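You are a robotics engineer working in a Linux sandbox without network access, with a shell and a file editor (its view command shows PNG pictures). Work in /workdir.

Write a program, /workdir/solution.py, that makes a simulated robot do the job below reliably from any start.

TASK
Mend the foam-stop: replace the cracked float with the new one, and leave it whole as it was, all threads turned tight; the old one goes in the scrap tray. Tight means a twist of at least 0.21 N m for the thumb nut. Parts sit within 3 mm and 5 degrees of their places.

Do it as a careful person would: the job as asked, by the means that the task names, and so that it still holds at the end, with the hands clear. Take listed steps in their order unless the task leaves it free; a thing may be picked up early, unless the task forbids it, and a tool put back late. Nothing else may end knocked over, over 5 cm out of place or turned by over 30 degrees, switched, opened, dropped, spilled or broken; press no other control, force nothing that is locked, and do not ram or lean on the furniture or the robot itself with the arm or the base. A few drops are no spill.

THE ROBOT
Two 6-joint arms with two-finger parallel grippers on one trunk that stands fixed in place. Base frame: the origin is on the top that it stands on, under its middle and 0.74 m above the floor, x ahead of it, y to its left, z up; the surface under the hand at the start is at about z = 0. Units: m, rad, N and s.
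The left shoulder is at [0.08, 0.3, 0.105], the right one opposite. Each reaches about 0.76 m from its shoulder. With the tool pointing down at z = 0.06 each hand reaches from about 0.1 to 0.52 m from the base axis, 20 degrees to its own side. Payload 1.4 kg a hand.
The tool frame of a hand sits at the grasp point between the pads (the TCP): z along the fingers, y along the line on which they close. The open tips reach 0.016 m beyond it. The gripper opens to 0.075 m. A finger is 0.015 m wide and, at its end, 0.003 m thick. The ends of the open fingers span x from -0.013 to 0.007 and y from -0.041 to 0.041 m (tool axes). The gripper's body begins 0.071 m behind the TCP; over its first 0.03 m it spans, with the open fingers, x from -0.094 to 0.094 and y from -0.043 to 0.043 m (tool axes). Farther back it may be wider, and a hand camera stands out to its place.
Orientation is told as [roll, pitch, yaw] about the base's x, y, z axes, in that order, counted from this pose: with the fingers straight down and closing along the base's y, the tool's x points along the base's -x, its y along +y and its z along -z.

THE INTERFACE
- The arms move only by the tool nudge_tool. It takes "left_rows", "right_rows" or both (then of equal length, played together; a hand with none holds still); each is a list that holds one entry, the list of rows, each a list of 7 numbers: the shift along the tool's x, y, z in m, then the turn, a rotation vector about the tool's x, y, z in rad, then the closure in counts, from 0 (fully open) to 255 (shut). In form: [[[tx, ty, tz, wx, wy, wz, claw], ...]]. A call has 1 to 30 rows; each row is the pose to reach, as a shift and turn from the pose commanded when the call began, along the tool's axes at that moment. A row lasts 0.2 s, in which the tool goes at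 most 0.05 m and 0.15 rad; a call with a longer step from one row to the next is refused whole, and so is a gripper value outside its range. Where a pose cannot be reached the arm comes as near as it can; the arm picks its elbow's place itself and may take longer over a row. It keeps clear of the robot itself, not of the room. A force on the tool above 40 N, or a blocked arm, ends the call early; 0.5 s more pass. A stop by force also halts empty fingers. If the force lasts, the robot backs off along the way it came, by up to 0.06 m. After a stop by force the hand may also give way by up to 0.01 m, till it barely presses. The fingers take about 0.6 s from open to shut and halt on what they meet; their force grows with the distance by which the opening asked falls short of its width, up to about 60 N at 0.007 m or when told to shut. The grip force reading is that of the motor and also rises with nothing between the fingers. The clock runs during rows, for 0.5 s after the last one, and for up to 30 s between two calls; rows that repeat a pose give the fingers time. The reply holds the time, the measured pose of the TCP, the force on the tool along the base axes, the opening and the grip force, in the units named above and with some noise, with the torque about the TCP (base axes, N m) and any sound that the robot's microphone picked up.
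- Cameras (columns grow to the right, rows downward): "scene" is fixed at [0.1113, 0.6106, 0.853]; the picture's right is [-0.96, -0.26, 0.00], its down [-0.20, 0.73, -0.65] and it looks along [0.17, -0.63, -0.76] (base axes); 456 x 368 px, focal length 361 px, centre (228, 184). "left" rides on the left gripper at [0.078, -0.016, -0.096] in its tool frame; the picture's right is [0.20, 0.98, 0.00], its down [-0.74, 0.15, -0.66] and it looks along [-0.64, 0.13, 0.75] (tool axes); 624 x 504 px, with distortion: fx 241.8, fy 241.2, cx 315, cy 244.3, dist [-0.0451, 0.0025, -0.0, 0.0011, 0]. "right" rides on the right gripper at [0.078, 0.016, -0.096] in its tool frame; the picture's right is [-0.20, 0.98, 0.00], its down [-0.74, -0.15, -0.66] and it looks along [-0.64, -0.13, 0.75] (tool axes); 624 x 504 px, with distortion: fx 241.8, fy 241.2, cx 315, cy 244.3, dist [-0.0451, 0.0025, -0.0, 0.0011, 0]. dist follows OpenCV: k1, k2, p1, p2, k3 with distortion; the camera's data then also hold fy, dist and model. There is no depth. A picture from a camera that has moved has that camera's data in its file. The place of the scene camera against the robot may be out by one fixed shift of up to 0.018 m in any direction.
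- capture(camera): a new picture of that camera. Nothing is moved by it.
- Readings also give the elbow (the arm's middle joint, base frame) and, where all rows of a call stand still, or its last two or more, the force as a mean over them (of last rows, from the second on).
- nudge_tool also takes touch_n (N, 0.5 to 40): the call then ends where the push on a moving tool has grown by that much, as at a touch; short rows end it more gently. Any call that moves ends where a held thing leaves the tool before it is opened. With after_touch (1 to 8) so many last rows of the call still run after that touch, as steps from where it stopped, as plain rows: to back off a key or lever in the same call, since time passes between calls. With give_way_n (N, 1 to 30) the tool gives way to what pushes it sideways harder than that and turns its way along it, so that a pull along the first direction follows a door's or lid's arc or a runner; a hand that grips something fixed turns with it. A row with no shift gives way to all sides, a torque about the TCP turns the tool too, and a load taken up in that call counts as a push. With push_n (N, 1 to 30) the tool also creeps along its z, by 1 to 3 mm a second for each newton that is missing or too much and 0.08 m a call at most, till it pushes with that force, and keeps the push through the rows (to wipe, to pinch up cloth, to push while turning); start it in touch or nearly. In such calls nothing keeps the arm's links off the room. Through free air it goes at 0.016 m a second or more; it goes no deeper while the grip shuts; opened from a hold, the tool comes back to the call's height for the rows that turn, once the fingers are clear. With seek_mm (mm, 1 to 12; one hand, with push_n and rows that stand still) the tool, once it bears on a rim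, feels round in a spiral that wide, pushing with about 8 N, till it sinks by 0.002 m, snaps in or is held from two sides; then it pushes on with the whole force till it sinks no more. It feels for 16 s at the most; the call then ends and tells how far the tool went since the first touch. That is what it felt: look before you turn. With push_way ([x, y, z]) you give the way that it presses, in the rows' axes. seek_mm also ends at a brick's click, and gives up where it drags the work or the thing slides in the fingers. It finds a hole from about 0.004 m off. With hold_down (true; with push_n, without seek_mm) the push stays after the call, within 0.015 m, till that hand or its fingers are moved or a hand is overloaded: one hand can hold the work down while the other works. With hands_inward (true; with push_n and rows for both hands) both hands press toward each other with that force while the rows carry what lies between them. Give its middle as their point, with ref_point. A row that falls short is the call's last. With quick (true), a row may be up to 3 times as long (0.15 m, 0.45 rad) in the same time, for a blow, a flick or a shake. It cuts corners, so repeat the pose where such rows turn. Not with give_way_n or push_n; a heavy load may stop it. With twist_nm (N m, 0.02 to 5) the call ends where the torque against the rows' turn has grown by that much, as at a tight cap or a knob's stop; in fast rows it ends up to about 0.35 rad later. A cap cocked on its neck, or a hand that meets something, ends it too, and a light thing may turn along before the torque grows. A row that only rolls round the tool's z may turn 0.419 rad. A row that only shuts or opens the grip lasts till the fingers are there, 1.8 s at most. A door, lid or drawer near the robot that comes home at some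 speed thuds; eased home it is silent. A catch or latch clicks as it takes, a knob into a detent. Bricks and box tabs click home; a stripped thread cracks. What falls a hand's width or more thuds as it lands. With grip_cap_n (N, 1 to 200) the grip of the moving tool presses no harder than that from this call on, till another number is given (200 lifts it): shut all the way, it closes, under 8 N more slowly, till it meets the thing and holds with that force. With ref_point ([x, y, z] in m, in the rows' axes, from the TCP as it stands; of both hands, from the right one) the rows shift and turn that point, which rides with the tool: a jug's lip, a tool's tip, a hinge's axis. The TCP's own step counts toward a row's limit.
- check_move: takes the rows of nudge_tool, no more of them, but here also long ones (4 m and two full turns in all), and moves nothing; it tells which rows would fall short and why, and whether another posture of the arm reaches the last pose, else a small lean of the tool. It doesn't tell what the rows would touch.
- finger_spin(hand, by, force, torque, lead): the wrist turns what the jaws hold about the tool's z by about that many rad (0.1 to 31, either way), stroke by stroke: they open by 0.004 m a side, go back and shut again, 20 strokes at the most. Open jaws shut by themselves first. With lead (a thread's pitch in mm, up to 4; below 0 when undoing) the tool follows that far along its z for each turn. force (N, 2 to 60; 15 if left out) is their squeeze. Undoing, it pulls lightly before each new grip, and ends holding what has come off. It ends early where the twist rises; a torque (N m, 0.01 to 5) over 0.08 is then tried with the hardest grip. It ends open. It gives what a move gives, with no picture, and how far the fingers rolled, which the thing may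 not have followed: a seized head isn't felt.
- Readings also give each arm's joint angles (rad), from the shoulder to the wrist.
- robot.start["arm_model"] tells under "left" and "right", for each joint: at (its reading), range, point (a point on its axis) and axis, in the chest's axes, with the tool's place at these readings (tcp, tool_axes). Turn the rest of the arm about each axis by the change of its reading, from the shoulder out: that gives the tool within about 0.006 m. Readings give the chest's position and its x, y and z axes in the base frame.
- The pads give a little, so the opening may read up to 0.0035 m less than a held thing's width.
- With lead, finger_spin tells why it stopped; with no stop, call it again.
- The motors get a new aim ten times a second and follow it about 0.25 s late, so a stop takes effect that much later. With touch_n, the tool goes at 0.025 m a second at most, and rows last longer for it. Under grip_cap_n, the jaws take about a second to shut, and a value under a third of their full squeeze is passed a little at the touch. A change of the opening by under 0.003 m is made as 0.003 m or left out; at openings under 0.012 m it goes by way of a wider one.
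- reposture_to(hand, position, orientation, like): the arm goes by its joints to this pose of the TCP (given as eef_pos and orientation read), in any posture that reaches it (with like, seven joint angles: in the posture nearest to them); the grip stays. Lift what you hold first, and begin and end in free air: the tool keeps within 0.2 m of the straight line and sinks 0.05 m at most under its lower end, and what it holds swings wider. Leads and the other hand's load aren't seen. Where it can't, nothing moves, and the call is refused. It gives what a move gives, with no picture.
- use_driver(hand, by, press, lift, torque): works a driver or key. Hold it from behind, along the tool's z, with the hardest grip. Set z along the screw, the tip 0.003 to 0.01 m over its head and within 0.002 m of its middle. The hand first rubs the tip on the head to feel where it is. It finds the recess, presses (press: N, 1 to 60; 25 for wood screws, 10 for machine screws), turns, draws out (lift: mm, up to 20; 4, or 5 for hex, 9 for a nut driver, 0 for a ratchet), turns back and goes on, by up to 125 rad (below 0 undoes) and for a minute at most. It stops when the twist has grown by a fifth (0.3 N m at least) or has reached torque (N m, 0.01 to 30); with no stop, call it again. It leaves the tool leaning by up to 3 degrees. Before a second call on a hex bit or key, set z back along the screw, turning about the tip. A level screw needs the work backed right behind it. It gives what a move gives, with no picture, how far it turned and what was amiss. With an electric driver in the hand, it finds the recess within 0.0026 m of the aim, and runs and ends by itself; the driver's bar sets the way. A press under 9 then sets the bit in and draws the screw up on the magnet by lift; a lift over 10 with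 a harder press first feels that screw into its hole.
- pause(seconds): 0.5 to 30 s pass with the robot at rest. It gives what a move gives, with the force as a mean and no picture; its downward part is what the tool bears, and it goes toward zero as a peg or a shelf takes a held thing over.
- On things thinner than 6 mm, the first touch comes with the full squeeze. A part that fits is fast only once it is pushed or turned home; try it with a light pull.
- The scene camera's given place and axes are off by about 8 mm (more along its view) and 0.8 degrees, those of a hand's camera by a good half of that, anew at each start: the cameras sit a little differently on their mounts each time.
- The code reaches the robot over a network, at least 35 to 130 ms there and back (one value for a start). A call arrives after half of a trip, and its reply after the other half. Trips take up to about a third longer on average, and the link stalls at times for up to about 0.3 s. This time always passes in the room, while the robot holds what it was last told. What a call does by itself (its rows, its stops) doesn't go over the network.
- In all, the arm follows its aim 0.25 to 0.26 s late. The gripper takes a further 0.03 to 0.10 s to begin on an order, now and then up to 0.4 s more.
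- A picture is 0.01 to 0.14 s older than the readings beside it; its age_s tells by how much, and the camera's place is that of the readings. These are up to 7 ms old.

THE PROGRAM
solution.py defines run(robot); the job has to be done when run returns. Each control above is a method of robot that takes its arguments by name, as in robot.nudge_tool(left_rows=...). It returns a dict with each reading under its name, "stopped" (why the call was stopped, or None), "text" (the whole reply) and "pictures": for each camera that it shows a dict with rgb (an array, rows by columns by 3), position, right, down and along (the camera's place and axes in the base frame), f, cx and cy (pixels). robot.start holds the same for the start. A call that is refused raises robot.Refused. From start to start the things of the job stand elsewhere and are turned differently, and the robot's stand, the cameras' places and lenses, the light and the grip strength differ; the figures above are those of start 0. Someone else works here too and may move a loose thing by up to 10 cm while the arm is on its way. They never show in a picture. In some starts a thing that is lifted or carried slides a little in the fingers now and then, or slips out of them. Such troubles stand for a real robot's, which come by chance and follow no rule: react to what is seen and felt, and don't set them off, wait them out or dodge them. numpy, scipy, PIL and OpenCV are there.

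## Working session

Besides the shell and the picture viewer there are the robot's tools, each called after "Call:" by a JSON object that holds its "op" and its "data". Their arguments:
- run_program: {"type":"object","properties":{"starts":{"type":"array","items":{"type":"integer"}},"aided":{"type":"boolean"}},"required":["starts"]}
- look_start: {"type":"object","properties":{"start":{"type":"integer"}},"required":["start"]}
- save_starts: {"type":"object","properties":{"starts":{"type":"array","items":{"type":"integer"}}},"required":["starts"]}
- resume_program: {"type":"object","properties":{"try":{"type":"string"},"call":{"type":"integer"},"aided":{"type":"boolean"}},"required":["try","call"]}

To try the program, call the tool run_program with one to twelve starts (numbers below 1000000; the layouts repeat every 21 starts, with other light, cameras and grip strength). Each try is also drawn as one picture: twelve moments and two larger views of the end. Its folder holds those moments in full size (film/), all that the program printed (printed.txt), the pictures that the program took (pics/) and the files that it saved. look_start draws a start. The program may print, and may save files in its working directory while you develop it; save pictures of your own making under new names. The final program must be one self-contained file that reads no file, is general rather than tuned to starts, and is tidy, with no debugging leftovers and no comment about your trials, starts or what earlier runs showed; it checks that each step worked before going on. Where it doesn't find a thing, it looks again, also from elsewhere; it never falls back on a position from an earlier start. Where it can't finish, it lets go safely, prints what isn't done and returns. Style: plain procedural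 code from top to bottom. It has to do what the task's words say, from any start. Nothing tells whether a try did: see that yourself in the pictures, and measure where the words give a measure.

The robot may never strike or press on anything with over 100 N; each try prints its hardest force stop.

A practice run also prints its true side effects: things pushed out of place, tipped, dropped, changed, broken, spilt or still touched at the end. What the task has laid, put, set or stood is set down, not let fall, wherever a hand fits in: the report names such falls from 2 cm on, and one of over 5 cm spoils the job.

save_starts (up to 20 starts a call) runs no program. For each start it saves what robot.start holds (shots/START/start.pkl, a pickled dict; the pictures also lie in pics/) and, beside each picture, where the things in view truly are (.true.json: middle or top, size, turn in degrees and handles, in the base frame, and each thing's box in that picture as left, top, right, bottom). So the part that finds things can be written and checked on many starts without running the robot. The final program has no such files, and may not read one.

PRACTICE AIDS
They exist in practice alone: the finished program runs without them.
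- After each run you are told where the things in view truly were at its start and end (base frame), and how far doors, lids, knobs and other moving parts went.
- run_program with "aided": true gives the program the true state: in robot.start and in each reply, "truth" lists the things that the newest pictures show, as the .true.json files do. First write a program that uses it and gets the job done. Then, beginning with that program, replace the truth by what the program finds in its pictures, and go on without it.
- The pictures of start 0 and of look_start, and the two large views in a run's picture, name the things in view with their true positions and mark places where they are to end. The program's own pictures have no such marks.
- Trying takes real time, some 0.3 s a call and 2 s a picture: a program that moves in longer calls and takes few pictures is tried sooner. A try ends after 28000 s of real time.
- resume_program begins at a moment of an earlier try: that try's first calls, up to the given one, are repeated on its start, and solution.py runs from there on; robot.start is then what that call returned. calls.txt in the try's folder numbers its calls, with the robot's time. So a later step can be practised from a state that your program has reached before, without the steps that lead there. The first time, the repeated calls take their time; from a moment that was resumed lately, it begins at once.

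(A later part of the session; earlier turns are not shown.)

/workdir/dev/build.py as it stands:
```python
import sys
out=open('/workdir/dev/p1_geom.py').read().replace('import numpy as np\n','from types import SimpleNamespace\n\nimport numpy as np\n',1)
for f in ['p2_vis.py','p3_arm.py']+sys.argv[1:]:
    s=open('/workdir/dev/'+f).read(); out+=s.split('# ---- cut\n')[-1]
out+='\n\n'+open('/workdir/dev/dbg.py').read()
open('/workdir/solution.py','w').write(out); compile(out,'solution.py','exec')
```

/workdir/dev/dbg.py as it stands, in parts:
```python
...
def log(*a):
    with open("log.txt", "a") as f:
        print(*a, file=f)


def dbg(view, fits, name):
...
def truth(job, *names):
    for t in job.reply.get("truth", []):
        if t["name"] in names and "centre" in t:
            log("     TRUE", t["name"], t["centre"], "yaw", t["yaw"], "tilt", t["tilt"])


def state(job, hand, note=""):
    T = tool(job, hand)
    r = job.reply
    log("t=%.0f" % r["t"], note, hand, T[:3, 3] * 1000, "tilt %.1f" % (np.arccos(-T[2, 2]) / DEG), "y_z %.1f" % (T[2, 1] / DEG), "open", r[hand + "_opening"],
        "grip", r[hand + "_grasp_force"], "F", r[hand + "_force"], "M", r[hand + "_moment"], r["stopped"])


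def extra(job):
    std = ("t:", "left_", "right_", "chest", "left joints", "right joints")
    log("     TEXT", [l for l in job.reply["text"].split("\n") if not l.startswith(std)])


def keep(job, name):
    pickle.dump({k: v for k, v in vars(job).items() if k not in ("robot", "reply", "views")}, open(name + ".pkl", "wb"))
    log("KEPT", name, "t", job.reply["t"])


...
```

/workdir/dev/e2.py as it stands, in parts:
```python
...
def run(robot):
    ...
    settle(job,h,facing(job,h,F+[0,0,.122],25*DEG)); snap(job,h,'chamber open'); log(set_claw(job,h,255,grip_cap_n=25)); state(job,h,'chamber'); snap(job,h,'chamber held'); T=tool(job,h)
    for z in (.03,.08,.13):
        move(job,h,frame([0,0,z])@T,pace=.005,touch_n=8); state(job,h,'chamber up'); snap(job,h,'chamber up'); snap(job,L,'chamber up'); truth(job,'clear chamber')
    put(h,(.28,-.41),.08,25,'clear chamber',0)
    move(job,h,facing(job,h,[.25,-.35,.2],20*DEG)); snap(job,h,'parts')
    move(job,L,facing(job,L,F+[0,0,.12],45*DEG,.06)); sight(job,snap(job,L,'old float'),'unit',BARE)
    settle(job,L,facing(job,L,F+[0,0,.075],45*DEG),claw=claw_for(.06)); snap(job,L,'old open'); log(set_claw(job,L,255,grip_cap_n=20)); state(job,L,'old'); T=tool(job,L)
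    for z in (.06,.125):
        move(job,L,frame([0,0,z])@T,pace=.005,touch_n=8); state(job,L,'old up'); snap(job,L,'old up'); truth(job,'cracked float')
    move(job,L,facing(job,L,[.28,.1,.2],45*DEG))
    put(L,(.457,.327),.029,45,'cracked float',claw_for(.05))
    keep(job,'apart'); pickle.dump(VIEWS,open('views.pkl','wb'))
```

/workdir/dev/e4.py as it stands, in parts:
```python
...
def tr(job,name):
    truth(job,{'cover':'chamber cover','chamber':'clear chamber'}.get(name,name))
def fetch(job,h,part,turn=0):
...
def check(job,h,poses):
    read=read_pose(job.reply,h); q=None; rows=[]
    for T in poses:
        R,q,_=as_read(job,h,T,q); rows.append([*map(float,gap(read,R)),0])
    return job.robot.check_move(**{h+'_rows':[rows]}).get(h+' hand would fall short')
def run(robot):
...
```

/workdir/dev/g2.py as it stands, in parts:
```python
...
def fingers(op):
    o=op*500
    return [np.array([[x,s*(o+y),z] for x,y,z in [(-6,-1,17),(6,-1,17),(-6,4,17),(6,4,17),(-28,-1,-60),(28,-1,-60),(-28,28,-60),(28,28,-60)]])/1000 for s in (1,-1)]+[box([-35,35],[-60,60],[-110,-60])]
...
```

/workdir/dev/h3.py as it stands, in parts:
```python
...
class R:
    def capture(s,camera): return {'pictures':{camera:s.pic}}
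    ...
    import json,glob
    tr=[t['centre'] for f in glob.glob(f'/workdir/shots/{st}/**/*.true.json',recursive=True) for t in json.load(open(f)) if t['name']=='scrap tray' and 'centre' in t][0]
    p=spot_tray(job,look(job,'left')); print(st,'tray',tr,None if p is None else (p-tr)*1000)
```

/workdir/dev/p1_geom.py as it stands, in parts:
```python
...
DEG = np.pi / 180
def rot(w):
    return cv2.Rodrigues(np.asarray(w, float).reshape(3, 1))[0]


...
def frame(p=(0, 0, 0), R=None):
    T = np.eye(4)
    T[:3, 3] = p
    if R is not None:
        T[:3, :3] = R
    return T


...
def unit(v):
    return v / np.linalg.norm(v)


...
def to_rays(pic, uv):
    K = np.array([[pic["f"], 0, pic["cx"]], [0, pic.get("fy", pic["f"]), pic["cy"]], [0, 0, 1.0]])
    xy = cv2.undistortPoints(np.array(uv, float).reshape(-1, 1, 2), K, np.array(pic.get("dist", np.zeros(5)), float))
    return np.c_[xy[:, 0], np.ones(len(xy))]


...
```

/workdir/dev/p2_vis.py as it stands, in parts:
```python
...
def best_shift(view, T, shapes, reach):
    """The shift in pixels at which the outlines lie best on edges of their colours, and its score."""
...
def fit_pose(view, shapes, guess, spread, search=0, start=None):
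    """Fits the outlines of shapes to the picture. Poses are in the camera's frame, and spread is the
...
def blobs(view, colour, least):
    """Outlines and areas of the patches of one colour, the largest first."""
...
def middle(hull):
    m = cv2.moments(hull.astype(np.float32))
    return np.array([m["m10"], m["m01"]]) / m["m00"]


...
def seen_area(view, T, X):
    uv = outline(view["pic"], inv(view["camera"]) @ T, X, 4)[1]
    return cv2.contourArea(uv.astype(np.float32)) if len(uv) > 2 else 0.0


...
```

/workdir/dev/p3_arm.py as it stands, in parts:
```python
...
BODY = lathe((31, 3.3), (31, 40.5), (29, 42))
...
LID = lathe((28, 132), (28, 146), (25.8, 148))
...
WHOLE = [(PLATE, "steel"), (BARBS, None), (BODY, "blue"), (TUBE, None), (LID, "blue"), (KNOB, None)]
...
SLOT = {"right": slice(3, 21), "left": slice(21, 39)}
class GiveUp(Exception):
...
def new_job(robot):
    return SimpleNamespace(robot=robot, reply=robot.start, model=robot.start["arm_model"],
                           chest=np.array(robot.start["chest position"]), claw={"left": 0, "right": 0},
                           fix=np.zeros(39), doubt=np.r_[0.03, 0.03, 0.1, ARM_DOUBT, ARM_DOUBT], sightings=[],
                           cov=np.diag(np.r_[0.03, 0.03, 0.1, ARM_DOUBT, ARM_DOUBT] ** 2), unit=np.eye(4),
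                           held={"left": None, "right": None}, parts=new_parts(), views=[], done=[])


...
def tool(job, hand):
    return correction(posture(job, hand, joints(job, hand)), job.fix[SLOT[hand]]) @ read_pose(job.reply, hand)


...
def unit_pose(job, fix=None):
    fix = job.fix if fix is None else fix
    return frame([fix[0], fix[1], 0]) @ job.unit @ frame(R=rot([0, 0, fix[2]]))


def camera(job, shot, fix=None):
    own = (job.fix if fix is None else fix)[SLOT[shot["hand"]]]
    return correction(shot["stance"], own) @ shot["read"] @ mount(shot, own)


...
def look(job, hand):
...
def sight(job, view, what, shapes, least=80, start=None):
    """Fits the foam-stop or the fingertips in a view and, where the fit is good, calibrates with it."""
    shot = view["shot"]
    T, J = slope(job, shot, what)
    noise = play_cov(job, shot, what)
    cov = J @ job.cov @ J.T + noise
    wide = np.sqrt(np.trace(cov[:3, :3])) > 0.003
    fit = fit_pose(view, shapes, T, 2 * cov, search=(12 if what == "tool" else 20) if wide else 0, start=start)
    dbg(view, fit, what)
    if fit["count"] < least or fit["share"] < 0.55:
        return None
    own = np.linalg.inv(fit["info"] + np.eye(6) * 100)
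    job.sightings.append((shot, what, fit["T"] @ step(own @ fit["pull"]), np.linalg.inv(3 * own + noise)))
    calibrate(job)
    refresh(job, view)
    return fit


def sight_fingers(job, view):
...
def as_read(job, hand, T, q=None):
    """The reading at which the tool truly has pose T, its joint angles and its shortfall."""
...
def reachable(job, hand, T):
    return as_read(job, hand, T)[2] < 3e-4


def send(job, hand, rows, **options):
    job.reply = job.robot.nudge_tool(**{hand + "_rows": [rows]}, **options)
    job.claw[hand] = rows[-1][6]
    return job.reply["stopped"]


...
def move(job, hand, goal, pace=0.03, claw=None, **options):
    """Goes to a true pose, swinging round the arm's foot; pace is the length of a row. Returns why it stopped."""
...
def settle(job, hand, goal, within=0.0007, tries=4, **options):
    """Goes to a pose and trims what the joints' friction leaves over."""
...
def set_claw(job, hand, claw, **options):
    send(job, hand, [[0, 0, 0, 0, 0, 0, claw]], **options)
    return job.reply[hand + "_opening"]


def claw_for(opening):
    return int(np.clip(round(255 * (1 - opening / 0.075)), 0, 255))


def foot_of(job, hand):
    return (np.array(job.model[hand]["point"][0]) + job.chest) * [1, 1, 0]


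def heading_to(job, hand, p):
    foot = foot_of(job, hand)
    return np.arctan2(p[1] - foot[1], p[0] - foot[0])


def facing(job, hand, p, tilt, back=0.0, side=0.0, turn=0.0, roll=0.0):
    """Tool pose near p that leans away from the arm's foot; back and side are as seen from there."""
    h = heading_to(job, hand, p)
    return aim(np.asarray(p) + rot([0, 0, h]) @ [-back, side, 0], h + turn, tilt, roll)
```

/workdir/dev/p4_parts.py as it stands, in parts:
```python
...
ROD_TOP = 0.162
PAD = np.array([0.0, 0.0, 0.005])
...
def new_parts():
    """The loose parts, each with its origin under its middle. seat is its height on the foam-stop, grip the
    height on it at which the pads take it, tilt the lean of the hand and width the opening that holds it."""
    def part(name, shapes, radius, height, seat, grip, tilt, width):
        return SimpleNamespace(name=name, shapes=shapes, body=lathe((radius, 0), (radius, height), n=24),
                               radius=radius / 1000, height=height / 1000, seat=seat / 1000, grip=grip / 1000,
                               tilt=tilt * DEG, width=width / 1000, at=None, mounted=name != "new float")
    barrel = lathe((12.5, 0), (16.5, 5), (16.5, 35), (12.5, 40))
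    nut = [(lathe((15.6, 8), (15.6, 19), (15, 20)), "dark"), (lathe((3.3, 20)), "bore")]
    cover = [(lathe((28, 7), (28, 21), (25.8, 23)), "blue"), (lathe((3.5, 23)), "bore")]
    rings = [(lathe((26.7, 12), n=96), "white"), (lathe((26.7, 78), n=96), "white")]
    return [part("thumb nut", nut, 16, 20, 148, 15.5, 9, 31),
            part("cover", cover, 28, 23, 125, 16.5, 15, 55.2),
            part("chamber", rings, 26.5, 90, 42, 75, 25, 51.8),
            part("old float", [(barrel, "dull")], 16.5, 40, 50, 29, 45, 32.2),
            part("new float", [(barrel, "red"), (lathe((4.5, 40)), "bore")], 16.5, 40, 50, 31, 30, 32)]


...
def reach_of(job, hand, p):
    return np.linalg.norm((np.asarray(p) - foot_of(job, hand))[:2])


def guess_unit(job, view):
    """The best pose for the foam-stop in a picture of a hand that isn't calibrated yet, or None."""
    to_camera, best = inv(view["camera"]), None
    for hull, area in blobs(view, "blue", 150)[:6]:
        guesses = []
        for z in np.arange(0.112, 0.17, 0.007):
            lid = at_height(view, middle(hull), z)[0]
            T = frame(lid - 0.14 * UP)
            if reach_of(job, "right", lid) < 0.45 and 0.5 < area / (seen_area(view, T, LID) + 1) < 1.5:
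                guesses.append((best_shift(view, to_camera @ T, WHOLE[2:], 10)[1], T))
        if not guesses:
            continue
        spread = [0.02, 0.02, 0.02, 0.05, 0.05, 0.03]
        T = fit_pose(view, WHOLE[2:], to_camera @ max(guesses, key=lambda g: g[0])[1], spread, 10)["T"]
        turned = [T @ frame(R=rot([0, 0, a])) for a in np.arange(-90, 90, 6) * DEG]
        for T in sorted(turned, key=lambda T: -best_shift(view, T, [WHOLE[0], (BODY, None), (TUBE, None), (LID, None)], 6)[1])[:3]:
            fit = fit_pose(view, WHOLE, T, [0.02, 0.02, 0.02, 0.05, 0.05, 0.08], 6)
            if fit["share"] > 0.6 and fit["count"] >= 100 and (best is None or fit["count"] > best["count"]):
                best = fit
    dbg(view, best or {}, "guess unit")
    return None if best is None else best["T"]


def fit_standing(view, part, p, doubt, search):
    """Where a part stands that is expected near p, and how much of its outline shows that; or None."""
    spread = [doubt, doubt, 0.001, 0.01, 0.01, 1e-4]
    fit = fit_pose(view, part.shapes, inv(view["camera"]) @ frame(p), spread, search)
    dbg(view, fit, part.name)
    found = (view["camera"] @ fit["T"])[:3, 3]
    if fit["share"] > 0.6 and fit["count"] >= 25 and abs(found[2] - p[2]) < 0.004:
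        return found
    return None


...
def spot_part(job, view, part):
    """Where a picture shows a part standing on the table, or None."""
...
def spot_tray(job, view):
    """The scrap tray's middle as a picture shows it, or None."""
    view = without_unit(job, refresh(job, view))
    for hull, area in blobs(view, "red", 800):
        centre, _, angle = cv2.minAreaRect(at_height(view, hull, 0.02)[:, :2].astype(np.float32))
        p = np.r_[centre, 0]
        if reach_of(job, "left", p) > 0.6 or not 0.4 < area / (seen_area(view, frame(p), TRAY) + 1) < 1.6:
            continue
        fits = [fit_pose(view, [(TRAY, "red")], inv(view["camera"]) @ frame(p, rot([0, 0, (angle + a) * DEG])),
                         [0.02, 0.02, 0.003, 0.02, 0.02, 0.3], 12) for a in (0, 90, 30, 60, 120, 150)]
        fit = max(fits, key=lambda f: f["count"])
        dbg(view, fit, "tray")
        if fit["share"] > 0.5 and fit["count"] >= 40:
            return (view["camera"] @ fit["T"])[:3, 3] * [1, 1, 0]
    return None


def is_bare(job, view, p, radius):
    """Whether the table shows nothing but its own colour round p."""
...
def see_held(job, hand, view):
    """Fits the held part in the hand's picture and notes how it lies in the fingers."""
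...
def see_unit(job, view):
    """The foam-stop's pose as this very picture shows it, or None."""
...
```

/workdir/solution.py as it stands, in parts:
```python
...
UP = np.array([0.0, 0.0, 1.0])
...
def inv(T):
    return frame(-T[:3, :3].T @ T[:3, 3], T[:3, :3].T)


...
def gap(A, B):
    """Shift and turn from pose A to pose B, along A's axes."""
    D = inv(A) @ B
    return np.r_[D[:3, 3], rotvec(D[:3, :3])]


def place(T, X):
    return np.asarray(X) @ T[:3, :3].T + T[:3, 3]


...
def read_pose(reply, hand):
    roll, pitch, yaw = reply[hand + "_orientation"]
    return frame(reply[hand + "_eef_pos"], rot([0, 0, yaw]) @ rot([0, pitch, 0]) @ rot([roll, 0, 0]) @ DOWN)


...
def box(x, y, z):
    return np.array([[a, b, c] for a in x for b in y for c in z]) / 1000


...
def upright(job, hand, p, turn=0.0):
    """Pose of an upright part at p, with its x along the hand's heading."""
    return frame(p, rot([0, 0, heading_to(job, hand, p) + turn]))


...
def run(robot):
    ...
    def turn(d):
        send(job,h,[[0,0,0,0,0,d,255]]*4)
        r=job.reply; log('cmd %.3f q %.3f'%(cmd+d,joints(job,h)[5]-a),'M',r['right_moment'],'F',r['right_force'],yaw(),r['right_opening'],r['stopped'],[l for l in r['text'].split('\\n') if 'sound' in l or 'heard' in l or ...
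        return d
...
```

View /tmp/m.png

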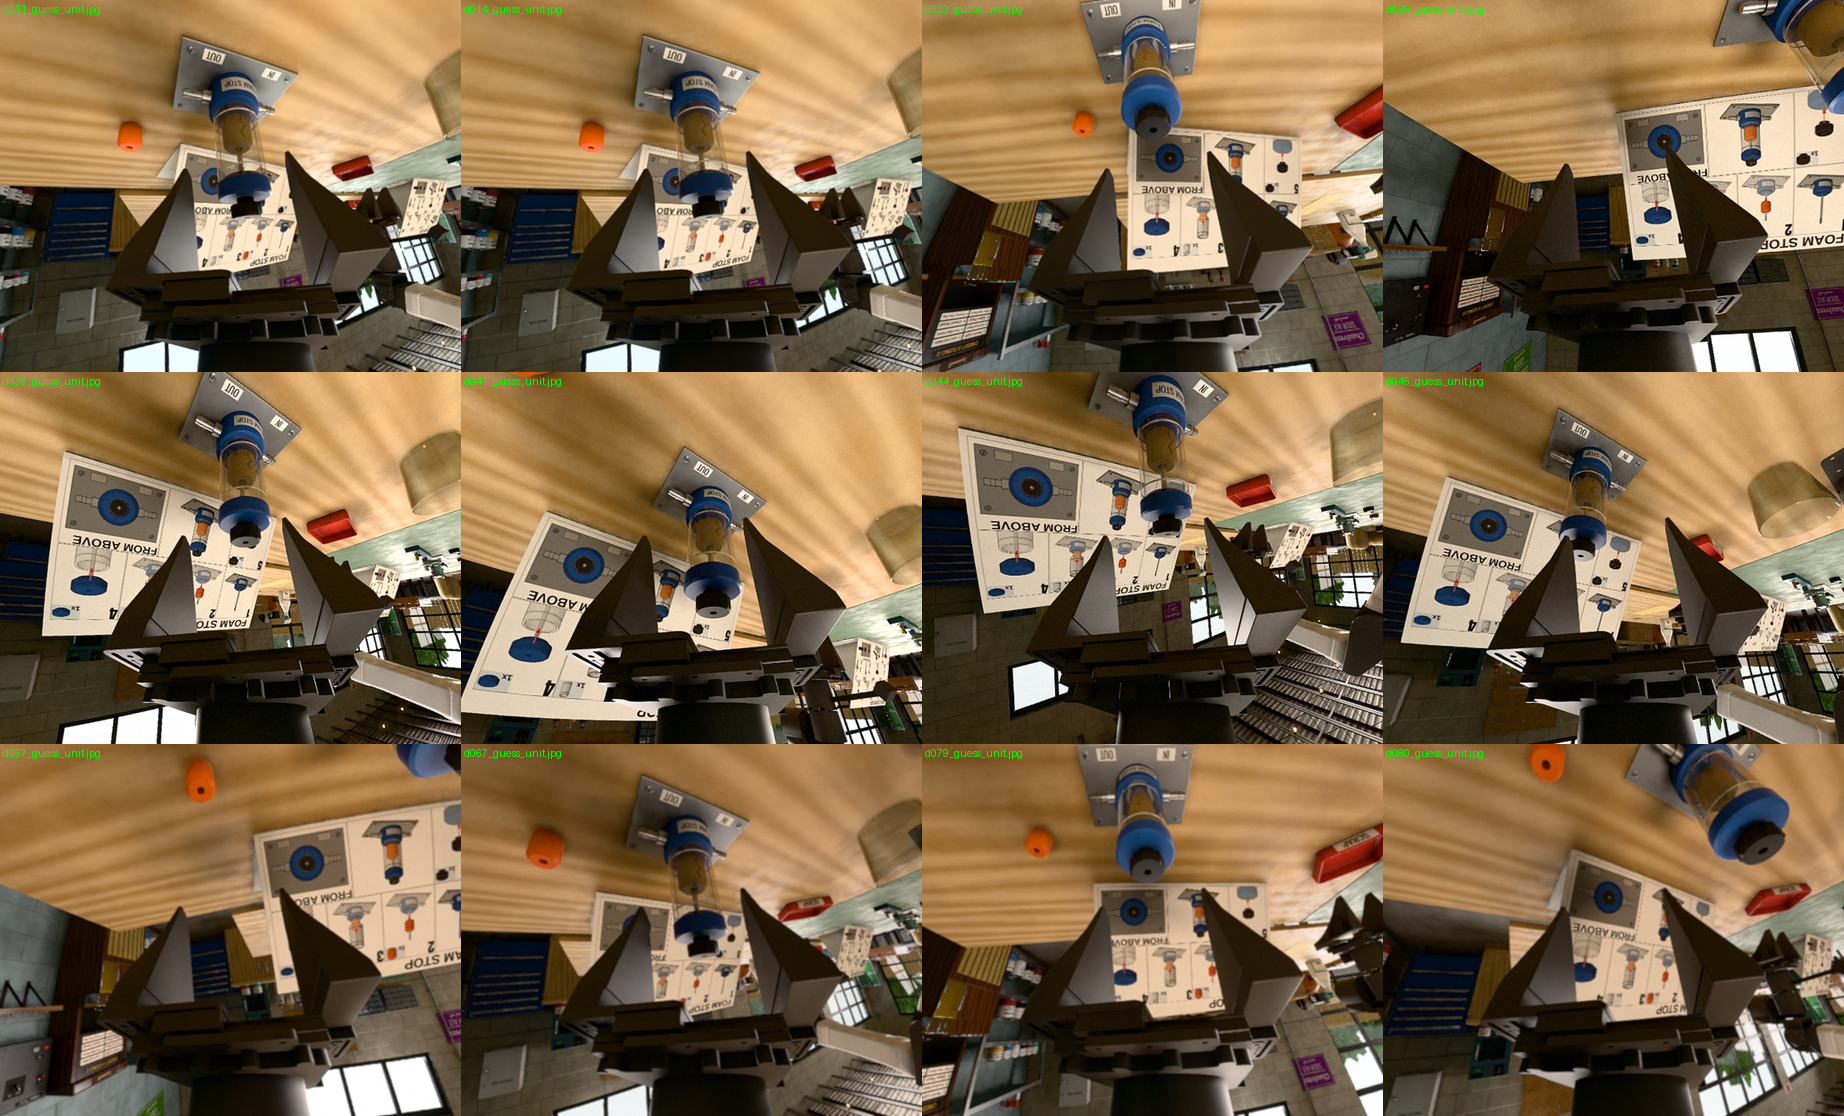

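```bash
cd /workdir/dev; python3 - <<'EOF'
s=open('p4_parts.py').read()
a=s.index('def guess_unit'); b=s.index('def fit_standing')
s=s[:a]+'''def unit_guesses(job, view):
    """Poses of the foam-stop, in the camera's frame, that put its lid and its body on two blue patches."""
    patches = [(unit(to_rays(view["pic"], middle(hull))[0]), area) for hull, area in blobs(view, "blue", 150)[:10]]
    axes = view["camera"][:3, :3].T
    for (lid, lid_area), (body, body_area) in permutations(patches, 2):
        across, guesses = unit(np.cross(lid, body)), []
        if abs(across @ axes[:, 2]) > 0.2:
            continue
        for lean in np.arange(-6, 7, 2) * DEG:
            up = rot(across * lean) @ unit(axes[:, 2] - across * (across @ axes[:, 2]))
            far = np.linalg.lstsq(np.c_[lid, -body], 0.117 * up, rcond=None)[0]
            x = unit(np.cross(axes[:, 1], up))
            T = frame(far[0] * lid - 0.14 * up, np.c_[x, np.cross(up, x), up])
            W = view["camera"] @ T
            if far.min() > 0.05 and abs(W[2, 3]) < 0.04 and reach_of(job, "right", W[:3, 3]) < 0.45:
                if 0.5 < lid_area / (seen_area(view, W, LID) + 1) < 2 and body_area > 0.3 * seen_area(view, W, BODY):
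                    guesses.append(T)
        if guesses:
            yield max(guesses, key=lambda T: best_shift(view, T, WHOLE[2:], 8)[1])


def guess_unit(job, view):
    """The foam-stop's pose in the picture of a hand that isn't calibrated yet, or None."""
    plate, fits = [WHOLE[0]] + [(X, None) for X, _ in WHOLE[1:]], []
    for T in unit_guesses(job, view):
        T = fit_pose(view, WHOLE[2:], T, [0.02, 0.02, 0.02, 0.05, 0.05, 0.01], 8)["T"]
        turned = [T @ frame(R=rot([0, 0, a])) for a in np.arange(-90, 90, 6) * DEG]
        for T in sorted(turned, key=lambda T: -best_shift(view, T, plate, 6)[1])[:3]:
            fits.append(fit_pose(view, WHOLE, T, [0.02, 0.02, 0.02, 0.05, 0.05, 0.08], 6))
    fits = [f for f in fits if f["share"] > 0.6 and f["count"] >= 100]
    dbg(view, max(fits, key=lambda f: f["count"]) if fits else {}, "guess unit")
    return max(fits, key=lambda f: f["count"])["T"] if fits else None


'''+s[b:]
open('p4_parts.py','w').write(s)
s=open('p1_geom.py').read()
s=s.replace('import numpy as np\nimport cv2\nfrom scipy.optimize import least_squares\n','from itertools import permutations\nfrom types import SimpleNamespace\n\nimport cv2\nimport numpy as np\n')
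open('p1_geom.py','w').write(s)
s=open('build.py').read()
s=s.replace(""".replace('import numpy as np\\n','from types import SimpleNamespace\\n\\nimport numpy as np\\n',1)""","")
open('build.py','w').write(s)
EOF
sed -i "s/json.load(open(f)) if/json.load(open(f))['things'] if/" h3.py; python3 h3.py | cut -c1-100 | awk '/None/ || /tray/'; grep tray /tmp/d/log.txt | tr '\n' ' '
```

```text
0 [ 0.3 -0.3  0.2] None 0.0s
0 [ 0.3  -0.15  0.25] None 0.0s
0 [ 0.21 -0.07  0.15] None 0.0s
0 [ 0.21 -0.06  0.08] None 0.0s
0 [ 0.36 -0.25  0.12] None 0.0s
0 [ 0.36 -0.25  0.12] None 0.0s
1 [ 0.3 -0.3  0.2] None 0.0s
1 [ 0.3  -0.1   0.25] None 0.0s
1 [ 0.19 -0.03  0.15] None 0.0s
1 [ 0.2  -0.03  0.08] None 0.0s
1 [ 0.37 -0.19  0.12] None 0.0s
1 [ 0.37 -0.19  0.12] None 0.0s
10 [ 0.3 -0.3  0.2] None 0.0s
10 [ 0.24 -0.15  0.19] None 0.0s
10 [ 0.25 -0.15  0.19] None 0.0s
10 [ 0.24 -0.15  0.25] None 0.0s
10 [ 0.2  -0.19  0.11] None 0.2s
10 [ 0.14 -0.08  0.15] None 0.0s
10 [ 0.15 -0.07  0.08] None 0.0s
10 [ 0.32 -0.24  0.12] None 0.0s
10 [ 0.32 -0.25  0.12] None 0.0s
0 tray [0.457, 0.327, 0.015] [ -8.66   2.84 -15.  ]
1 tray [0.379, 0.266, 0.015] [ -5.48   2.1  -15.  ]
2 tray [0.365, 0.315, 0.015] [  7.79  -5.76 -15.  ]
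3 tray [0.437, 0.336, 0.015] [ -1.65   3.25 -15.  ]
4 tray [0.354, 0.353, 0.015] [-16.98   0.18 -15.  ]
5 tray [0.431, 0.332, 0.015] [ -5.46   4.02 -15.  ]
6 tray [0.425, 0.316, 0.015] [  7.77  -1.7  -15.  ]
7 tray [0.427, 0.248, 0.015] [ -6.62   0.35 -15.  ]
8 tray [0.417, 0.241, 0.015] [ -7.49   0.38 -15.  ]
9 tray [0.338, 0.245, 0.015] [  2.48   1.27 -15.  ]
10 tray [0.36, 0.306, 0.015] [ -0.98   2.67 -15.  ]
11 tray [0.385, 0.231, 0.015] [ -2.29   1.77 -15.  ]
12 tray [0.366, 0.28, 0.015] [-10.13   0.28 -15.  ]
13 tray [0.353, 0.297, 0.015] [ -8.62  -8.47 -15.  ]
14 tray [0.36, 0.342, 0.015] [  4.62   1.51 -15.  ]
15 tray [0.461, 0.326, 0.015] [ -6.24   5.23 -15.  ]
16 tray [0.423, 0.302, 0.015] [  2.99  -1.29 -15.  ]
17 tray [0.394, 0.315, 0.015] [  0.22  -0.88 -15.  ]
18 tray [0.326, 0.231, 0.015] [  5.2    1.29 -15.  ]
19 tray [0.489, 0.312, 0.015] [ -6.08   6.78 -15.  ]
  fit 85 tray [(0.65, 106)]   fit 86 tray [(0.89, 238)]   fit 87 tray [(0.92, 237)]   fit 88 tray [(0.75, 129)]   fit 89 tray [(0.89, 254)]   fit 90 tray [(0.67, 120)]   fit 91 tray [(0.7, 122)]   fit 92 tray [(0.71, 148)]   fit 93 tray [(0.96, 197)]   fit 94 tray [(0.99, 209)]   fit 95 tray [(0.92, 250)]   fit 96 tray [(0.78, 210)]   fit 97 tray [(0.88, 267)]   fit 98 tray [(0.86, 210)]   fit 99 tray [(0.79, 204)]   fit 100 tray [(0.69, 111)]   fit 101 tray [(0.78, 140)]   fit 102 tray [(0.81, 183)]   fit 103 tray [(0.97, 203)]   fit 104 tray [(0.74, 99)] 
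```

```bash
cd /workdir/dev; python3 - <<'EOF'
s=open('p3_arm.py').read()
s=s.replace('''    wide = np.sqrt(np.trace(cov[:3, :3])) > 0.003
    fit = fit_pose(view, shapes, T, 2 * cov, search=(12 if what == "tool" else 20) if wide else 0, start=start)
''','''    pixels = 2 * view["pic"]["f"] * np.sqrt(np.trace(cov[:3, :3])) / np.linalg.norm(T[:3, 3])
    search = 0 if pixels < 6 or start is not None else 2 * int(min(pixels, 12 if what == "tool" else 40) / 2)
    fit = fit_pose(view, shapes, T, 2 * cov, search, start)
''')
open('p3_arm.py','w').write(s)
s=open('p4_parts.py').read()
s=s.replace('part("thumb nut", nut, 16, 20, 148,','part("thumb nut", nut, 16, 20, 154,')
open('p4_parts.py','w').write(s)
EOF
cat > p5_job.py <<'EOF'
from p4_parts import *
# ---- cut

CARRY = ROD_TOP + 0.012
NUT_SEAT = 0.148
THREAD_TURNS = 6.4
STROKE = 1.9
LEAST_TWIST = 0.21
WANTED_TWIST = 0.36

# Views that calibrate an arm on the foam-stop: height, tilt, distance back, turn and roll of the hand.
VIEWS = {"right": [(0.21, 22, 0.05, 0, 0), (0.15, 30, 0.08, 0, 0), (0.14, 8, 0.07, 0, -30), (0.2, 15, 0.03, 0, 40),
                   (0.195, 10, 0, 0, -40), (0.195, 10, 0, 0, 0)],
         "left": [(0.19, 15, 0.15, 0, 0), (0.15, 30, 0.11, 0, 25), (0.15, 30, 0.11, 0, -25)]}

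# Points all over the hand and its camera, in the tool's frame.
HAND = np.concatenate([box(np.linspace(x0, x1, 2 + (x1 - x0) // 20), np.linspace(-y, y, 2 + y // 10), [z])
                       for z, x0, x1, y in [(16, -9, 6, 36), (-8, -14, 7, 41), (-40, -19, 13, 55), (-70, -25, 20, 70),
                                            (-70, -94, 94, 45), (-100, -94, 100, 45), (-125, 50, 100, 45)]])


class Lost(Exception):
    """The part in hand has left the fingers."""


def check_held(job, hand):
    if job.held[hand] and abs(job.reply[hand + "_opening"] - job.held[hand][0].width) > 0.005:
        state(job, hand, "LOST")
        raise Lost


def go(job, hand, goal, **options):
    """Moves through free air and makes sure that the hand got there with what it holds."""
    for _ in range(3):
        stopped = move(job, hand, goal, **options)
        if stopped:
            state(job, hand, "STOPPED")
        check_held(job, hand)
        if np.linalg.norm(gap(tool(job, hand), goal)[:3]) < 0.012:
            return
        state(job, hand, "SHORT of %s" % (goal[:3, 3] * 1000))
    raise GiveUp("the %s hand can't get to where it has to go" % hand)


def feel(job, hand, goal, near=0.003):
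    """Goes up or down gently till the hand is near the goal or is held back; returns the height still to go."""
    for _ in range(5):
        before = tool(job, hand)[2, 3]
        move(job, hand, goal, pace=0.005, touch_n=6)
        state(job, hand, "feel %.1f" % (goal[2, 3] * 1000))
        check_held(job, hand)
        now = tool(job, hand)[2, 3]
        if abs(goal[2, 3] - now) < near or abs(now - before) < 0.0015:
            break
    return abs(goal[2, 3] - now)


def raised(T, z):
    return frame([0, 0, z - T[2, 3]]) @ T


def polar(job, hand, heading, reach, z=0.0):
    return foot_of(job, hand) + [reach * np.cos(heading), reach * np.sin(heading), z]


def rise(job, hand, z=0.2):
    """Lifts the hand straight up, above everything on the table."""
    T = tool(job, hand)
    if T[2, 3] < z - 0.015:
        tilt = np.arccos(-T[2, 2])
        if T[2, 3] < 0.14:
            go(job, hand, raised(T, 0.155), pace=0.02)
        go(job, hand, facing(job, hand, [T[0, 3], T[1, 3], z], max(tilt, 12 * DEG)), pace=0.02)


def lookout(job, hand, heading, reach=0.2):
    rise(job, hand)
    go(job, hand, facing(job, hand, polar(job, hand, heading, reach, 0.21), 16 * DEG))
    return look(job, hand)


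def upright(job, hand, p, turn=0.0):
    """Pose of an upright part at p, with its x along the hand's heading."""
    return frame(p, rot([0, 0, heading_to(job, hand, p) + turn]))


def grip_pose(job, hand, part, p, turn=0.0):
    """Tool pose that takes a part which stands at p."""
    return facing(job, hand, p + part.grip * UP, part.tilt, turn=turn) @ frame(-PAD)


def carrying(job, hand, p):
    """Tool pose that holds the part upright at p."""
    return upright(job, hand, p) @ inv(job.held[hand][1])


def held_at(job, hand):
    return (tool(job, hand) @ job.held[hand][1])[:3, 3]


def grasp(job, hand, part, pose):
    """Shuts the fingers on a part that has this pose; tells whether they hold it."""
    opening = set_claw(job, hand, 255, grip_cap_n=25)
    state(job, hand, "shut on " + part.name)
    if abs(opening - part.width) > 0.004:
        set_claw(job, hand, 0)
        return False
    G = inv(tool(job, hand)) @ pose
    G[1, 3] = 0
    job.held[hand] = (part, G)
    return True


def release(job, hand):
    part, job.held[hand] = job.held[hand][0], None
    set_claw(job, hand, claw_for(part.width + 0.018))


def find_unit(job):
    """Looks round for the foam-stop with the right hand's camera."""
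    for heading, reach in [(25, 0.19), (50, 0.19), (0, 0.19), (35, 0.15), (-30, 0.19), (30, 0.25), (-60, 0.19)]:
        view = lookout(job, "right", heading * DEG, reach)
        sight_fingers(job, view)
        T = guess_unit(job, view)
        if T is not None:
            U = view["camera"] @ T
            job.unit = frame([U[0, 3], U[1, 3], 0], rot([0, 0, np.arctan2(U[1, 0], U[0, 0])]))
            if sight(job, view, "unit", WHOLE, start=T):
                return
    raise GiveUp("the foam-stop wasn't found")


def learn_arm(job, hand):
    """Looks at the foam-stop from several sides to learn where this hand truly is."""
    good = 0
    for z, tilt, back, turn, roll in VIEWS[hand] * 2:
        p = unit_pose(job)[:3, 3] + z * UP
        go(job, hand, facing(job, hand, p, tilt * DEG, back, 0, turn * DEG, roll * DEG))
        view = look(job, hand)
        sight_fingers(job, view)
        good += see_unit(job, view) is not None
        if good == len(VIEWS[hand]):
            break
    y = job.fix[SLOT[hand]]
    log(hand, 'unit', unit_pose(job)[:3, 3] * 1000, 'dq', y[:6] / DEG, 'cam', y[6:9] * 1000, y[9:12] / DEG)
    if good < 3:
        raise GiveUp("the %s hand's camera can't make out the foam-stop" % hand)


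def find_part(job, part, views=()):
    """Finds a part on the table, in the given pictures or else by looking round."""
    first = 0.0 if part.at is None else heading_to(job, "right", part.at) / DEG
    places = [(first, 0.2), (-40, 0.2), (55, 0.2), (10, 0.15), (-75, 0.17), (-25, 0.15), (20, 0.3), (-25, 0.3)]
    for view in list(views) + places:
        if not isinstance(view, dict):
            view = lookout(job, "right", view[0] * DEG, view[1])
        p = spot_part(job, view, part)
        if p is not None:
            part.at = p
            log("  found", part.name, p * 1000); tr(job, part)
            return
    raise GiveUp("the %s wasn't found standing on the table" % part.name)


def clearance(job, T, part):
    """How far the hand at pose T stays from the foam-stop and from the other parts on the table."""
    U, P = unit_pose(job), place(T, HAND)
    posts = [(U[:3, 3], 0.032, 0.168)] + [(place(U, [0, y, 0]), 0.02, 0.032) for y in (-0.045, 0.045)]
    posts += [(o.at, o.radius, o.height) for o in job.parts if o is not part and o.at is not None]
    return min(np.maximum(np.linalg.norm(P[:, :2] - p[:2], axis=1) - r, P[:, 2] - top).min() for p, r, top in posts)


def can_reach(job, hand, poses):
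    read, q, rows = read_pose(job.reply, hand), None, []
    for T in poses:
        T, q, _ = as_read(job, hand, T, q)
        rows.append([*map(float, gap(read, T)), job.claw[hand]])
    return not job.robot.check_move(**{hand + "_rows": [rows]}).get(hand + " hand would fall short")


def choose_turn(job, hand, part):
    """The side from which the hand can take a part off the table with the most room."""
    def cost(turn):
        return abs(turn) + 150 * max(0.0, 0.025 - clearance(job, grip_pose(job, hand, part, part.at, turn), part))
    inward = unit(foot_of(job, hand) - part.at) * 0.008 - 0.002 * UP
    for turn in sorted(np.arange(-70, 71, 10) * DEG, key=cost):
        G = grip_pose(job, hand, part, part.at, turn)
        if clearance(job, G, part) > 0 and can_reach(job, hand, [raised(G, 0.15), frame(inward) @ G]):
            log("  turn", turn / DEG, "clear", clearance(job, G, part))
            return turn
    raise GiveUp("the %s stands where the hand can't take it" % part.name)


def pick_up(job, part):
    """Takes a part from the table with the right hand and lifts it above the rod's tip."""
    hand = "right"
    for _ in range(6):
        rise(job, hand)
        turn = choose_turn(job, hand, part)
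        G = grip_pose(job, hand, part, part.at, turn)
        claw = claw_for(part.width + 0.032)
        go(job, hand, raised(grip_pose(job, hand, part, part.at), 0.195), claw=claw)
        if turn:
            go(job, hand, raised(G, 0.15))
        go(job, hand, frame(0.04 * UP) @ G)
        view = look(job, hand)
        p = fit_standing(view, part, part.at, 0.006, 16)
        log(part.name, "seen at", None if p is None else p * 1000); tr(job, part)
        if p is None:
            find_part(job, part, [view])
            continue
        part.at = p
        G = grip_pose(job, hand, part, p, turn)
        settle(job, hand, frame(0.025 * UP) @ G, within=0.003, tries=2)
        feel(job, hand, G)
        settle(job, hand, G, within=0.0015, tries=2, touch_n=6)
        if not grasp(job, hand, part, upright(job, hand, p, turn)):
            continue
        part.at = None
        job.last_seen = p
        if turn:
            go(job, hand, raised(tool(job, hand), 0.15), pace=0.02)
        go(job, hand, carrying(job, hand, p + CARRY * UP), pace=0.02)
        return
    raise GiveUp("the %s couldn't be picked up" % part.name)


def take_off(job, hand, part):
    """Takes a part on the foam-stop and lifts it clear of the rod; tells whether it came off."""
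    U = unit_pose(job)
    if np.linalg.norm(tool(job, hand)[:2, 3] - U[:2, 3]) > 0.01:
        rise(job, hand)
        z, back = (0.195, 0.0) if hand == "right" else (0.12, 0.06)
        go(job, hand, facing(job, hand, U[:3, 3] + z * UP, part.tilt, back), claw=claw_for(part.width + 0.028))
        seen = see_unit(job, look(job, hand))
        U = unit_pose(job) if seen is None else seen
    p = place(U, part.seat * UP)
    G = grip_pose(job, hand, part, p)
    move(job, hand, G, pace=0.012)
    settle(job, hand, G, within=0.001, tries=3)
    if not grasp(job, hand, part, upright(job, hand, p)):
        return False
    if feel(job, hand, carrying(job, hand, place(U, CARRY * UP)), 0.005) > 0.009:
        feel(job, hand, G)
        release(job, hand)
        return False
    part.mounted = False
    tr(job, part)
    return True


def free_spots(job, part):
    """Places on the right arm's outer side that keep the other parts and the way to them free."""
    taken = [o.at for o in job.parts if o.at is not None]
    if part.height > 0.05:
        taken += [p + 0.1 * unit(foot_of(job, "right") - p) for p in taken]
    for reach in (0.235, 0.3):
        for heading in np.arange(0, -95, -3) * DEG:
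            p = polar(job, "right", heading, reach)
            room = clearance(job, grip_pose(job, "right", part, p), part)
            if room > 0.015 and all(np.linalg.norm(p - o) > 0.1 for o in taken):
                yield p


def set_down(job, hand, p):
    """Lowers the held part onto the surface at p and lets go."""
    go(job, hand, carrying(job, hand, p + 0.012 * UP), pace=0.015)
    if feel(job, hand, carrying(job, hand, p - 0.004 * UP), 0.0055) > 0.012:
        raise GiveUp("something is in the way under the %s" % job.held[hand][0].name)
    p = np.r_[held_at(job, hand)[:2], p[2]]
    release(job, hand)
    return p


def put_aside(job, part):
    """Sets the part in the right hand on a bare place of the table."""
    hand, blocked = "right", []
    for p in free_spots(job, part):
        if any(np.linalg.norm(p - b) < 0.05 for b in blocked):
            continue
        go(job, hand, carrying(job, hand, p + CARRY * UP))
        go(job, hand, carrying(job, hand, p + 0.065 * UP))
        view = look(job, hand)
        see_held(job, hand, view)
        if is_bare(job, view, p, 0.045):
            part.at = set_down(job, hand, p)
            go(job, hand, frame(0.045 * UP) @ tool(job, hand), pace=0.015)
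            view = look(job, hand)
            p = fit_standing(view, part, part.at, 0.004, 10)
            tr(job, part)
            if p is None:
                find_part(job, part, [view])
            else:
                part.at = p
            return
        blocked.append(p)
        go(job, hand, carrying(job, hand, p + CARRY * UP))
    raise GiveUp("there is no free place for the %s" % part.name)


def is_seated(job, view, part, z):
    """Whether the picture shows the part on the foam-stop with its underside at height z."""
    U = see_unit(job, view)
    U = unit_pose(job) if U is None else U
    fit = fit_pose(view, part.shapes, inv(view["camera"]) @ U @ frame(z * UP), [7e-4, 7e-4, 0.005, 0.015, 0.015, 1e-4], 8)
    dbg(view, fit, "seated " + part.name)
    off = (inv(U) @ view["camera"] @ fit["T"])[:3, 3] - z * UP
    log("     seated", part.name, off * 1000); tr(job, part)
    return fit["share"] > 0.45 and fit["count"] >= 20 and np.linalg.norm(off) < 0.003


def thread_on(job, part):
    """Lowers the part in the right hand over the rod onto its seat and lets go."""
    hand = "right"
    mouth = 0.05 if part.name == "chamber" else ROD_TOP
    go(job, hand, carrying(job, hand, place(unit_pose(job), CARRY * UP)))
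    for miss in [(0, 0), (0, 0), (1.5, 0), (-1.5, 0), (0, 1.5), (0, -1.5), (3, 0), (-3, 0)]:
        go(job, hand, carrying(job, hand, place(unit_pose(job), max(mouth + 0.009, 0.1) * UP)), pace=0.012)
        view = look(job, hand)
        U = see_unit(job, view)
        see_held(job, hand, view)
        tr(job, part)
        U = unit_pose(job) if U is None else U
        U = frame(upright(job, hand, U[:3, 3])[:3, :3] @ [*miss, 0] / 1000) @ U
        for z in ([0.012] if mouth < 0.1 else []) + [0.005, 0.002, -0.002]:
            move(job, hand, carrying(job, hand, place(U, (mouth + z) * UP)), pace=0.005, touch_n=6)
            check_held(job, hand)
            log("     off", (held_at(job, hand) - place(U, (mouth + z) * UP)) * 1000, job.reply["stopped"])
        if feel(job, hand, carrying(job, hand, place(U, (part.seat - 0.002) * UP)), 0.0035) < 0.0055:
            release(job, hand)
            part.mounted = True
            return
    raise GiveUp("the %s doesn't go onto the foam-stop" % part.name)


def look_at_unit(job, part):
    """A picture of the foam-stop from where this part shows well."""
    rise(job, "right")
    p = unit_pose(job)[:3, 3] + 0.195 * UP
    go(job, "right", facing(job, "right", p, 20 * DEG, 0.03))
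    return look(job, "right")


def nut_pose(job):
    """Tool pose round the nut's head, as upright as the arm allows."""
    p = unit_pose(job)[:3, 3] + 0.162 * UP
    for tilt in np.arange(0, 10, 0.5) * DEG:
        G = facing(job, "right", p, tilt) @ frame(-PAD)
        if reachable(job, "right", frame(0.001 * UP) @ G):
            return G
    raise GiveUp("the hand can't stand upright over the thumb nut")


def rolled(job, G):
    return gap(G, tool(job, "right"))[5]


def roll_rows(by, claw, sink=0.0):
    n = max(1, int(np.ceil(abs(by) / 0.41)))
    return [[0, 0, sink * k / n, 0, 0, by * k / n, claw] for k in range(n + 1)]


def regrip(job, G, roll, force):
    """Opens round the nut, rolls the wrist back to this angle and grips again."""
    send(job, "right", roll_rows(roll - rolled(job, G), claw_for(0.044)))
    if np.linalg.norm(gap(G, tool(job, "right"))[:3]) > 0.0015:
        settle(job, "right", G @ frame(R=rot([0, 0, rolled(job, G)])), within=0.0012, tries=2)
    if abs(set_claw(job, "right", 255, grip_cap_n=force) - job.parts[0].width) > 0.004:
        raise GiveUp("the thumb nut isn't between the fingers")


def stroke(job, G, way, force, **options):
    """Turns the nut as far as the wrist goes, 1 to do it up and -1 to undo it; returns the turns made."""
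    regrip(job, G, -way * STROKE, force)
    before = rolled(job, G)
    send(job, "right", roll_rows(way * STROKE - before, 255, way * 0.0006)[1:], **options)
    state(job, "right", "stroke %.2f..%.2f" % (before, rolled(job, G)))
    return abs(rolled(job, G) - before) / (2 * np.pi)


def twist(job):
    return -np.dot(job.reply["right_moment"], tool(job, "right")[:3, 2])


def remove_nut(job):
    """Undoes the thumb nut till it lifts off."""
    nut, G, turns = job.parts[0], nut_pose(job), 0.0
    for extra_turns in (0, 1, 2, 4, 6):
        settle(job, "right", G, pace=0.012, claw=claw_for(0.044))
        while turns < THREAD_TURNS + extra_turns:
            turns += max(0.1, stroke(job, G, -1, 60 if extra_turns or not turns else 25))
        send(job, "right", roll_rows(-rolled(job, G), claw_for(0.044)))
        if take_off(job, "right", nut):
            return
    raise GiveUp("the thumb nut doesn't come off")


def tighten_nut(job):
    """Runs the thumb nut down and tightens it; returns the twist that was felt."""
    G, turns, idle, most = nut_pose(job), 0.0, [0.04], 0.0
    settle(job, "right", G, pace=0.012)
    while turns < 2 * THREAD_TURNS:
        turns += max(0.1, stroke(job, G, 1, 20, twist_nm=0.12))
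        if not job.reply["stopped"] and (len(idle) < 4 or twist(job) < np.median(idle) + 0.12):
            idle.append(twist(job))
            continue
        regrip(job, G, -0.8, 200)
        for _ in range(16):
            send(job, "right", [[0, 0, 0, 0, 0, 0.08, 255]] * 3)
            felt = twist(job) - max(0.0, np.median(idle))
            log("     twist %.2f at %.2f" % (felt, rolled(job, G))); tr(job, job.parts[0])
            most = max(most, felt)
            if felt > WANTED_TWIST or felt < most - 0.15:
                break
        if most > LEAST_TWIST + 0.07:
            break
    set_claw(job, "right", claw_for(0.05))
    go(job, "right", G)
    return most


def scrap(job, part):
    """Sets the part in the left hand into the scrap tray."""
    hand = "left"
    for heading, reach in [(0, 0.26), (-25, 0.26), (25, 0.26), (0, 0.34), (50, 0.26), (0, 0.18), (-45, 0.2)] * 2:
        p = spot_tray(job, lookout(job, hand, heading * DEG, reach))
        if p is None:
            continue
        go(job, hand, carrying(job, hand, p + 0.09 * UP + 0.05 * unit(foot_of(job, hand) - p)))
        p = spot_tray(job, look(job, hand))
        log("  tray", p); truth(job, "scrap tray")
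        if p is not None:
            go(job, hand, carrying(job, hand, p + 0.05 * UP))
            p = set_down(job, hand, p + 0.004 * UP)
            view = lookout(job, hand, heading_to(job, hand, p), reach_of(job, hand, p) - 0.06)
            seen = fit_standing(view, part, p, 0.006, 10)
            log("  in tray", seen); tr(job, part)
            return
    raise GiveUp("the scrap tray wasn't found")


def run(robot):
    job = new_job(robot)
    nut, cover, chamber, old, new = job.parts
    try:
        find_unit(job)
        learn_arm(job, "right")
        find_part(job, new, job.views[::-1])
        rise(job, "right")
        go(job, "right", facing(job, "right", unit_pose(job)[:3, 3] + 0.195 * UP, 10 * DEG))
        keep(job, "found")
        remove_nut(job)
        put_aside(job, nut)
        for part in (cover, chamber):
            if not take_off(job, "right", part):
                raise GiveUp("the %s doesn't come off" % part.name)
            put_aside(job, part)
        rise(job, "right")
        rise(job, "left")
        go(job, "left", facing(job, "left", polar(job, "left", 0, 0.27, 0.2), 20 * DEG))
        learn_arm(job, "left")
        if not take_off(job, "left", old):
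            raise GiveUp("the old float doesn't come off")
        scrap(job, old)
        keep(job, "apart")
        for part in (new, chamber, cover, nut):
            pick_up(job, part)
            thread_on(job, part)
            if part is not nut and not is_seated(job, look_at_unit(job, part), part, part.seat):
                log("NOT SEATED")
        log("TWIST", tighten_nut(job))
        log("NUT SEATED", is_seated(job, look_at_unit(job, nut), nut, NUT_SEAT))
        print("done")
    except (GiveUp, Lost, robot.Refused) as why:
        print("not done:", repr(why))
        extra(job)
        for i in range(2):
            job.reply = robot.pause(seconds=1)
            robot.capture(camera="scene"); look(job, "right"); look(job, "left")
            truth(job, "thumb nut", "chamber cover", "clear chamber", "cracked float", "new float")
        keep(job, "failed")
EOF
cat >> dbg.py <<'EOF'


def tr(job, part):
    truth(job, {"cover": "chamber cover", "chamber": "clear chamber", "old float": "cracked float"}.get(part.name, part.name))
EOF
python3 build.py p4_parts.py p5_job.py; python3 -m pyflakes ../solution.py 2>&1 | head
```

```text
python3.13: No module named pyflakes
```

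Call:
{"op": "run_program", "data": {"starts": [1,3], "aided": true}}

```text
start 1: the program ran to its end; ended at 7 s after 11 calls; force stops 0; side effects: none; picture: runs/011_start1/film.png
truly, at the start (base frame, m): new float middle [0.24, -0.324, 0.02], turned 42.0 degrees; clear chamber middle [0.295, -0.102, 0.087], turned -90.0 degrees; chamber cover middle [0.295, -0.102, 0.136], turned -90.0 degrees; thumb nut middle [0.295, -0.102, 0.158], turned -90.0 degrees; cracked float middle [0.295, -0.102, 0.07], turned -90.0 degrees; scrap tray top [0.379, 0.266, 0.004], turned -105.0 degrees; scrap tray middle [0.379, 0.266, 0.015], turned -105.0 degrees; leaflet middle [0.533, -0.103, 0.133], turned -88.0 degrees; cup of pale blue paint middle [0.155, 0.178, 0.045], turned -78.0 degrees
truly, at the end (base frame, m): new float middle [0.24, -0.324, 0.02], turned 42.0 degrees; clear chamber middle [0.295, -0.102, 0.087], turned -90.0 degrees; chamber cover middle [0.295, -0.102, 0.136], turned -90.0 degrees; thumb nut middle [0.295, -0.102, 0.158], turned -90.0 degrees; cracked float middle [0.295, -0.102, 0.07], turned -90.0 degrees; scrap tray top [0.379, 0.266, 0.004], turned -105.0 degrees; scrap tray middle [0.379, 0.266, 0.015], turned -105.0 degrees; leaflet middle [0.533, -0.103, 0.133], turned -88.0 degrees; cup of pale blue paint middle [0.155, 0.178, 0.045], turned -78.0 degrees
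not done: GiveUp("the right hand can't get to where it has to go")

start 3: the program ran to its end; ended at 7 s after 11 calls; force stops 0; side effects: none; picture: runs/011_start3/film.png
truly, at the start (base frame, m): new float middle [0.208, -0.21, 0.02], turned 101.0 degrees; clear chamber middle [0.295, -0.152, 0.087], turned -90.0 degrees; chamber cover middle [0.295, -0.152, 0.136], turned -90.0 degrees; thumb nut middle [0.295, -0.152, 0.158], turned -90.0 degrees; cracked float middle [0.295, -0.152, 0.07], turned -90.0 degrees; scrap tray top [0.437, 0.336, 0.004], turned -76.0 degrees; scrap tray middle [0.437, 0.336, 0.015], turned -76.0 degrees; leaflet middle [0.546, -0.156, 0.133], turned -78.0 degrees; cup of pale blue paint middle [0.155, 0.128, 0.045], turned -78.0 degrees
truly, at the end (base frame, m): new float middle [0.208, -0.21, 0.02], turned 101.0 degrees; clear chamber middle [0.295, -0.152, 0.087], turned -90.0 degrees; chamber cover middle [0.295, -0.152, 0.136], turned -90.0 degrees; thumb nut middle [0.295, -0.152, 0.158], turned -90.0 degrees; cracked float middle [0.295, -0.152, 0.07], turned -90.0 degrees; scrap tray top [0.437, 0.336, 0.004], turned -76.0 degrees; scrap tray middle [0.437, 0.336, 0.015], turned -76.0 degrees; leaflet middle [0.546, -0.156, 0.133], turned -78.0 degrees; cup of pale blue paint middle [0.155, 0.128, 0.045], turned -78.0 degrees
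not done: GiveUp("the right hand can't get to where it has to go")
```

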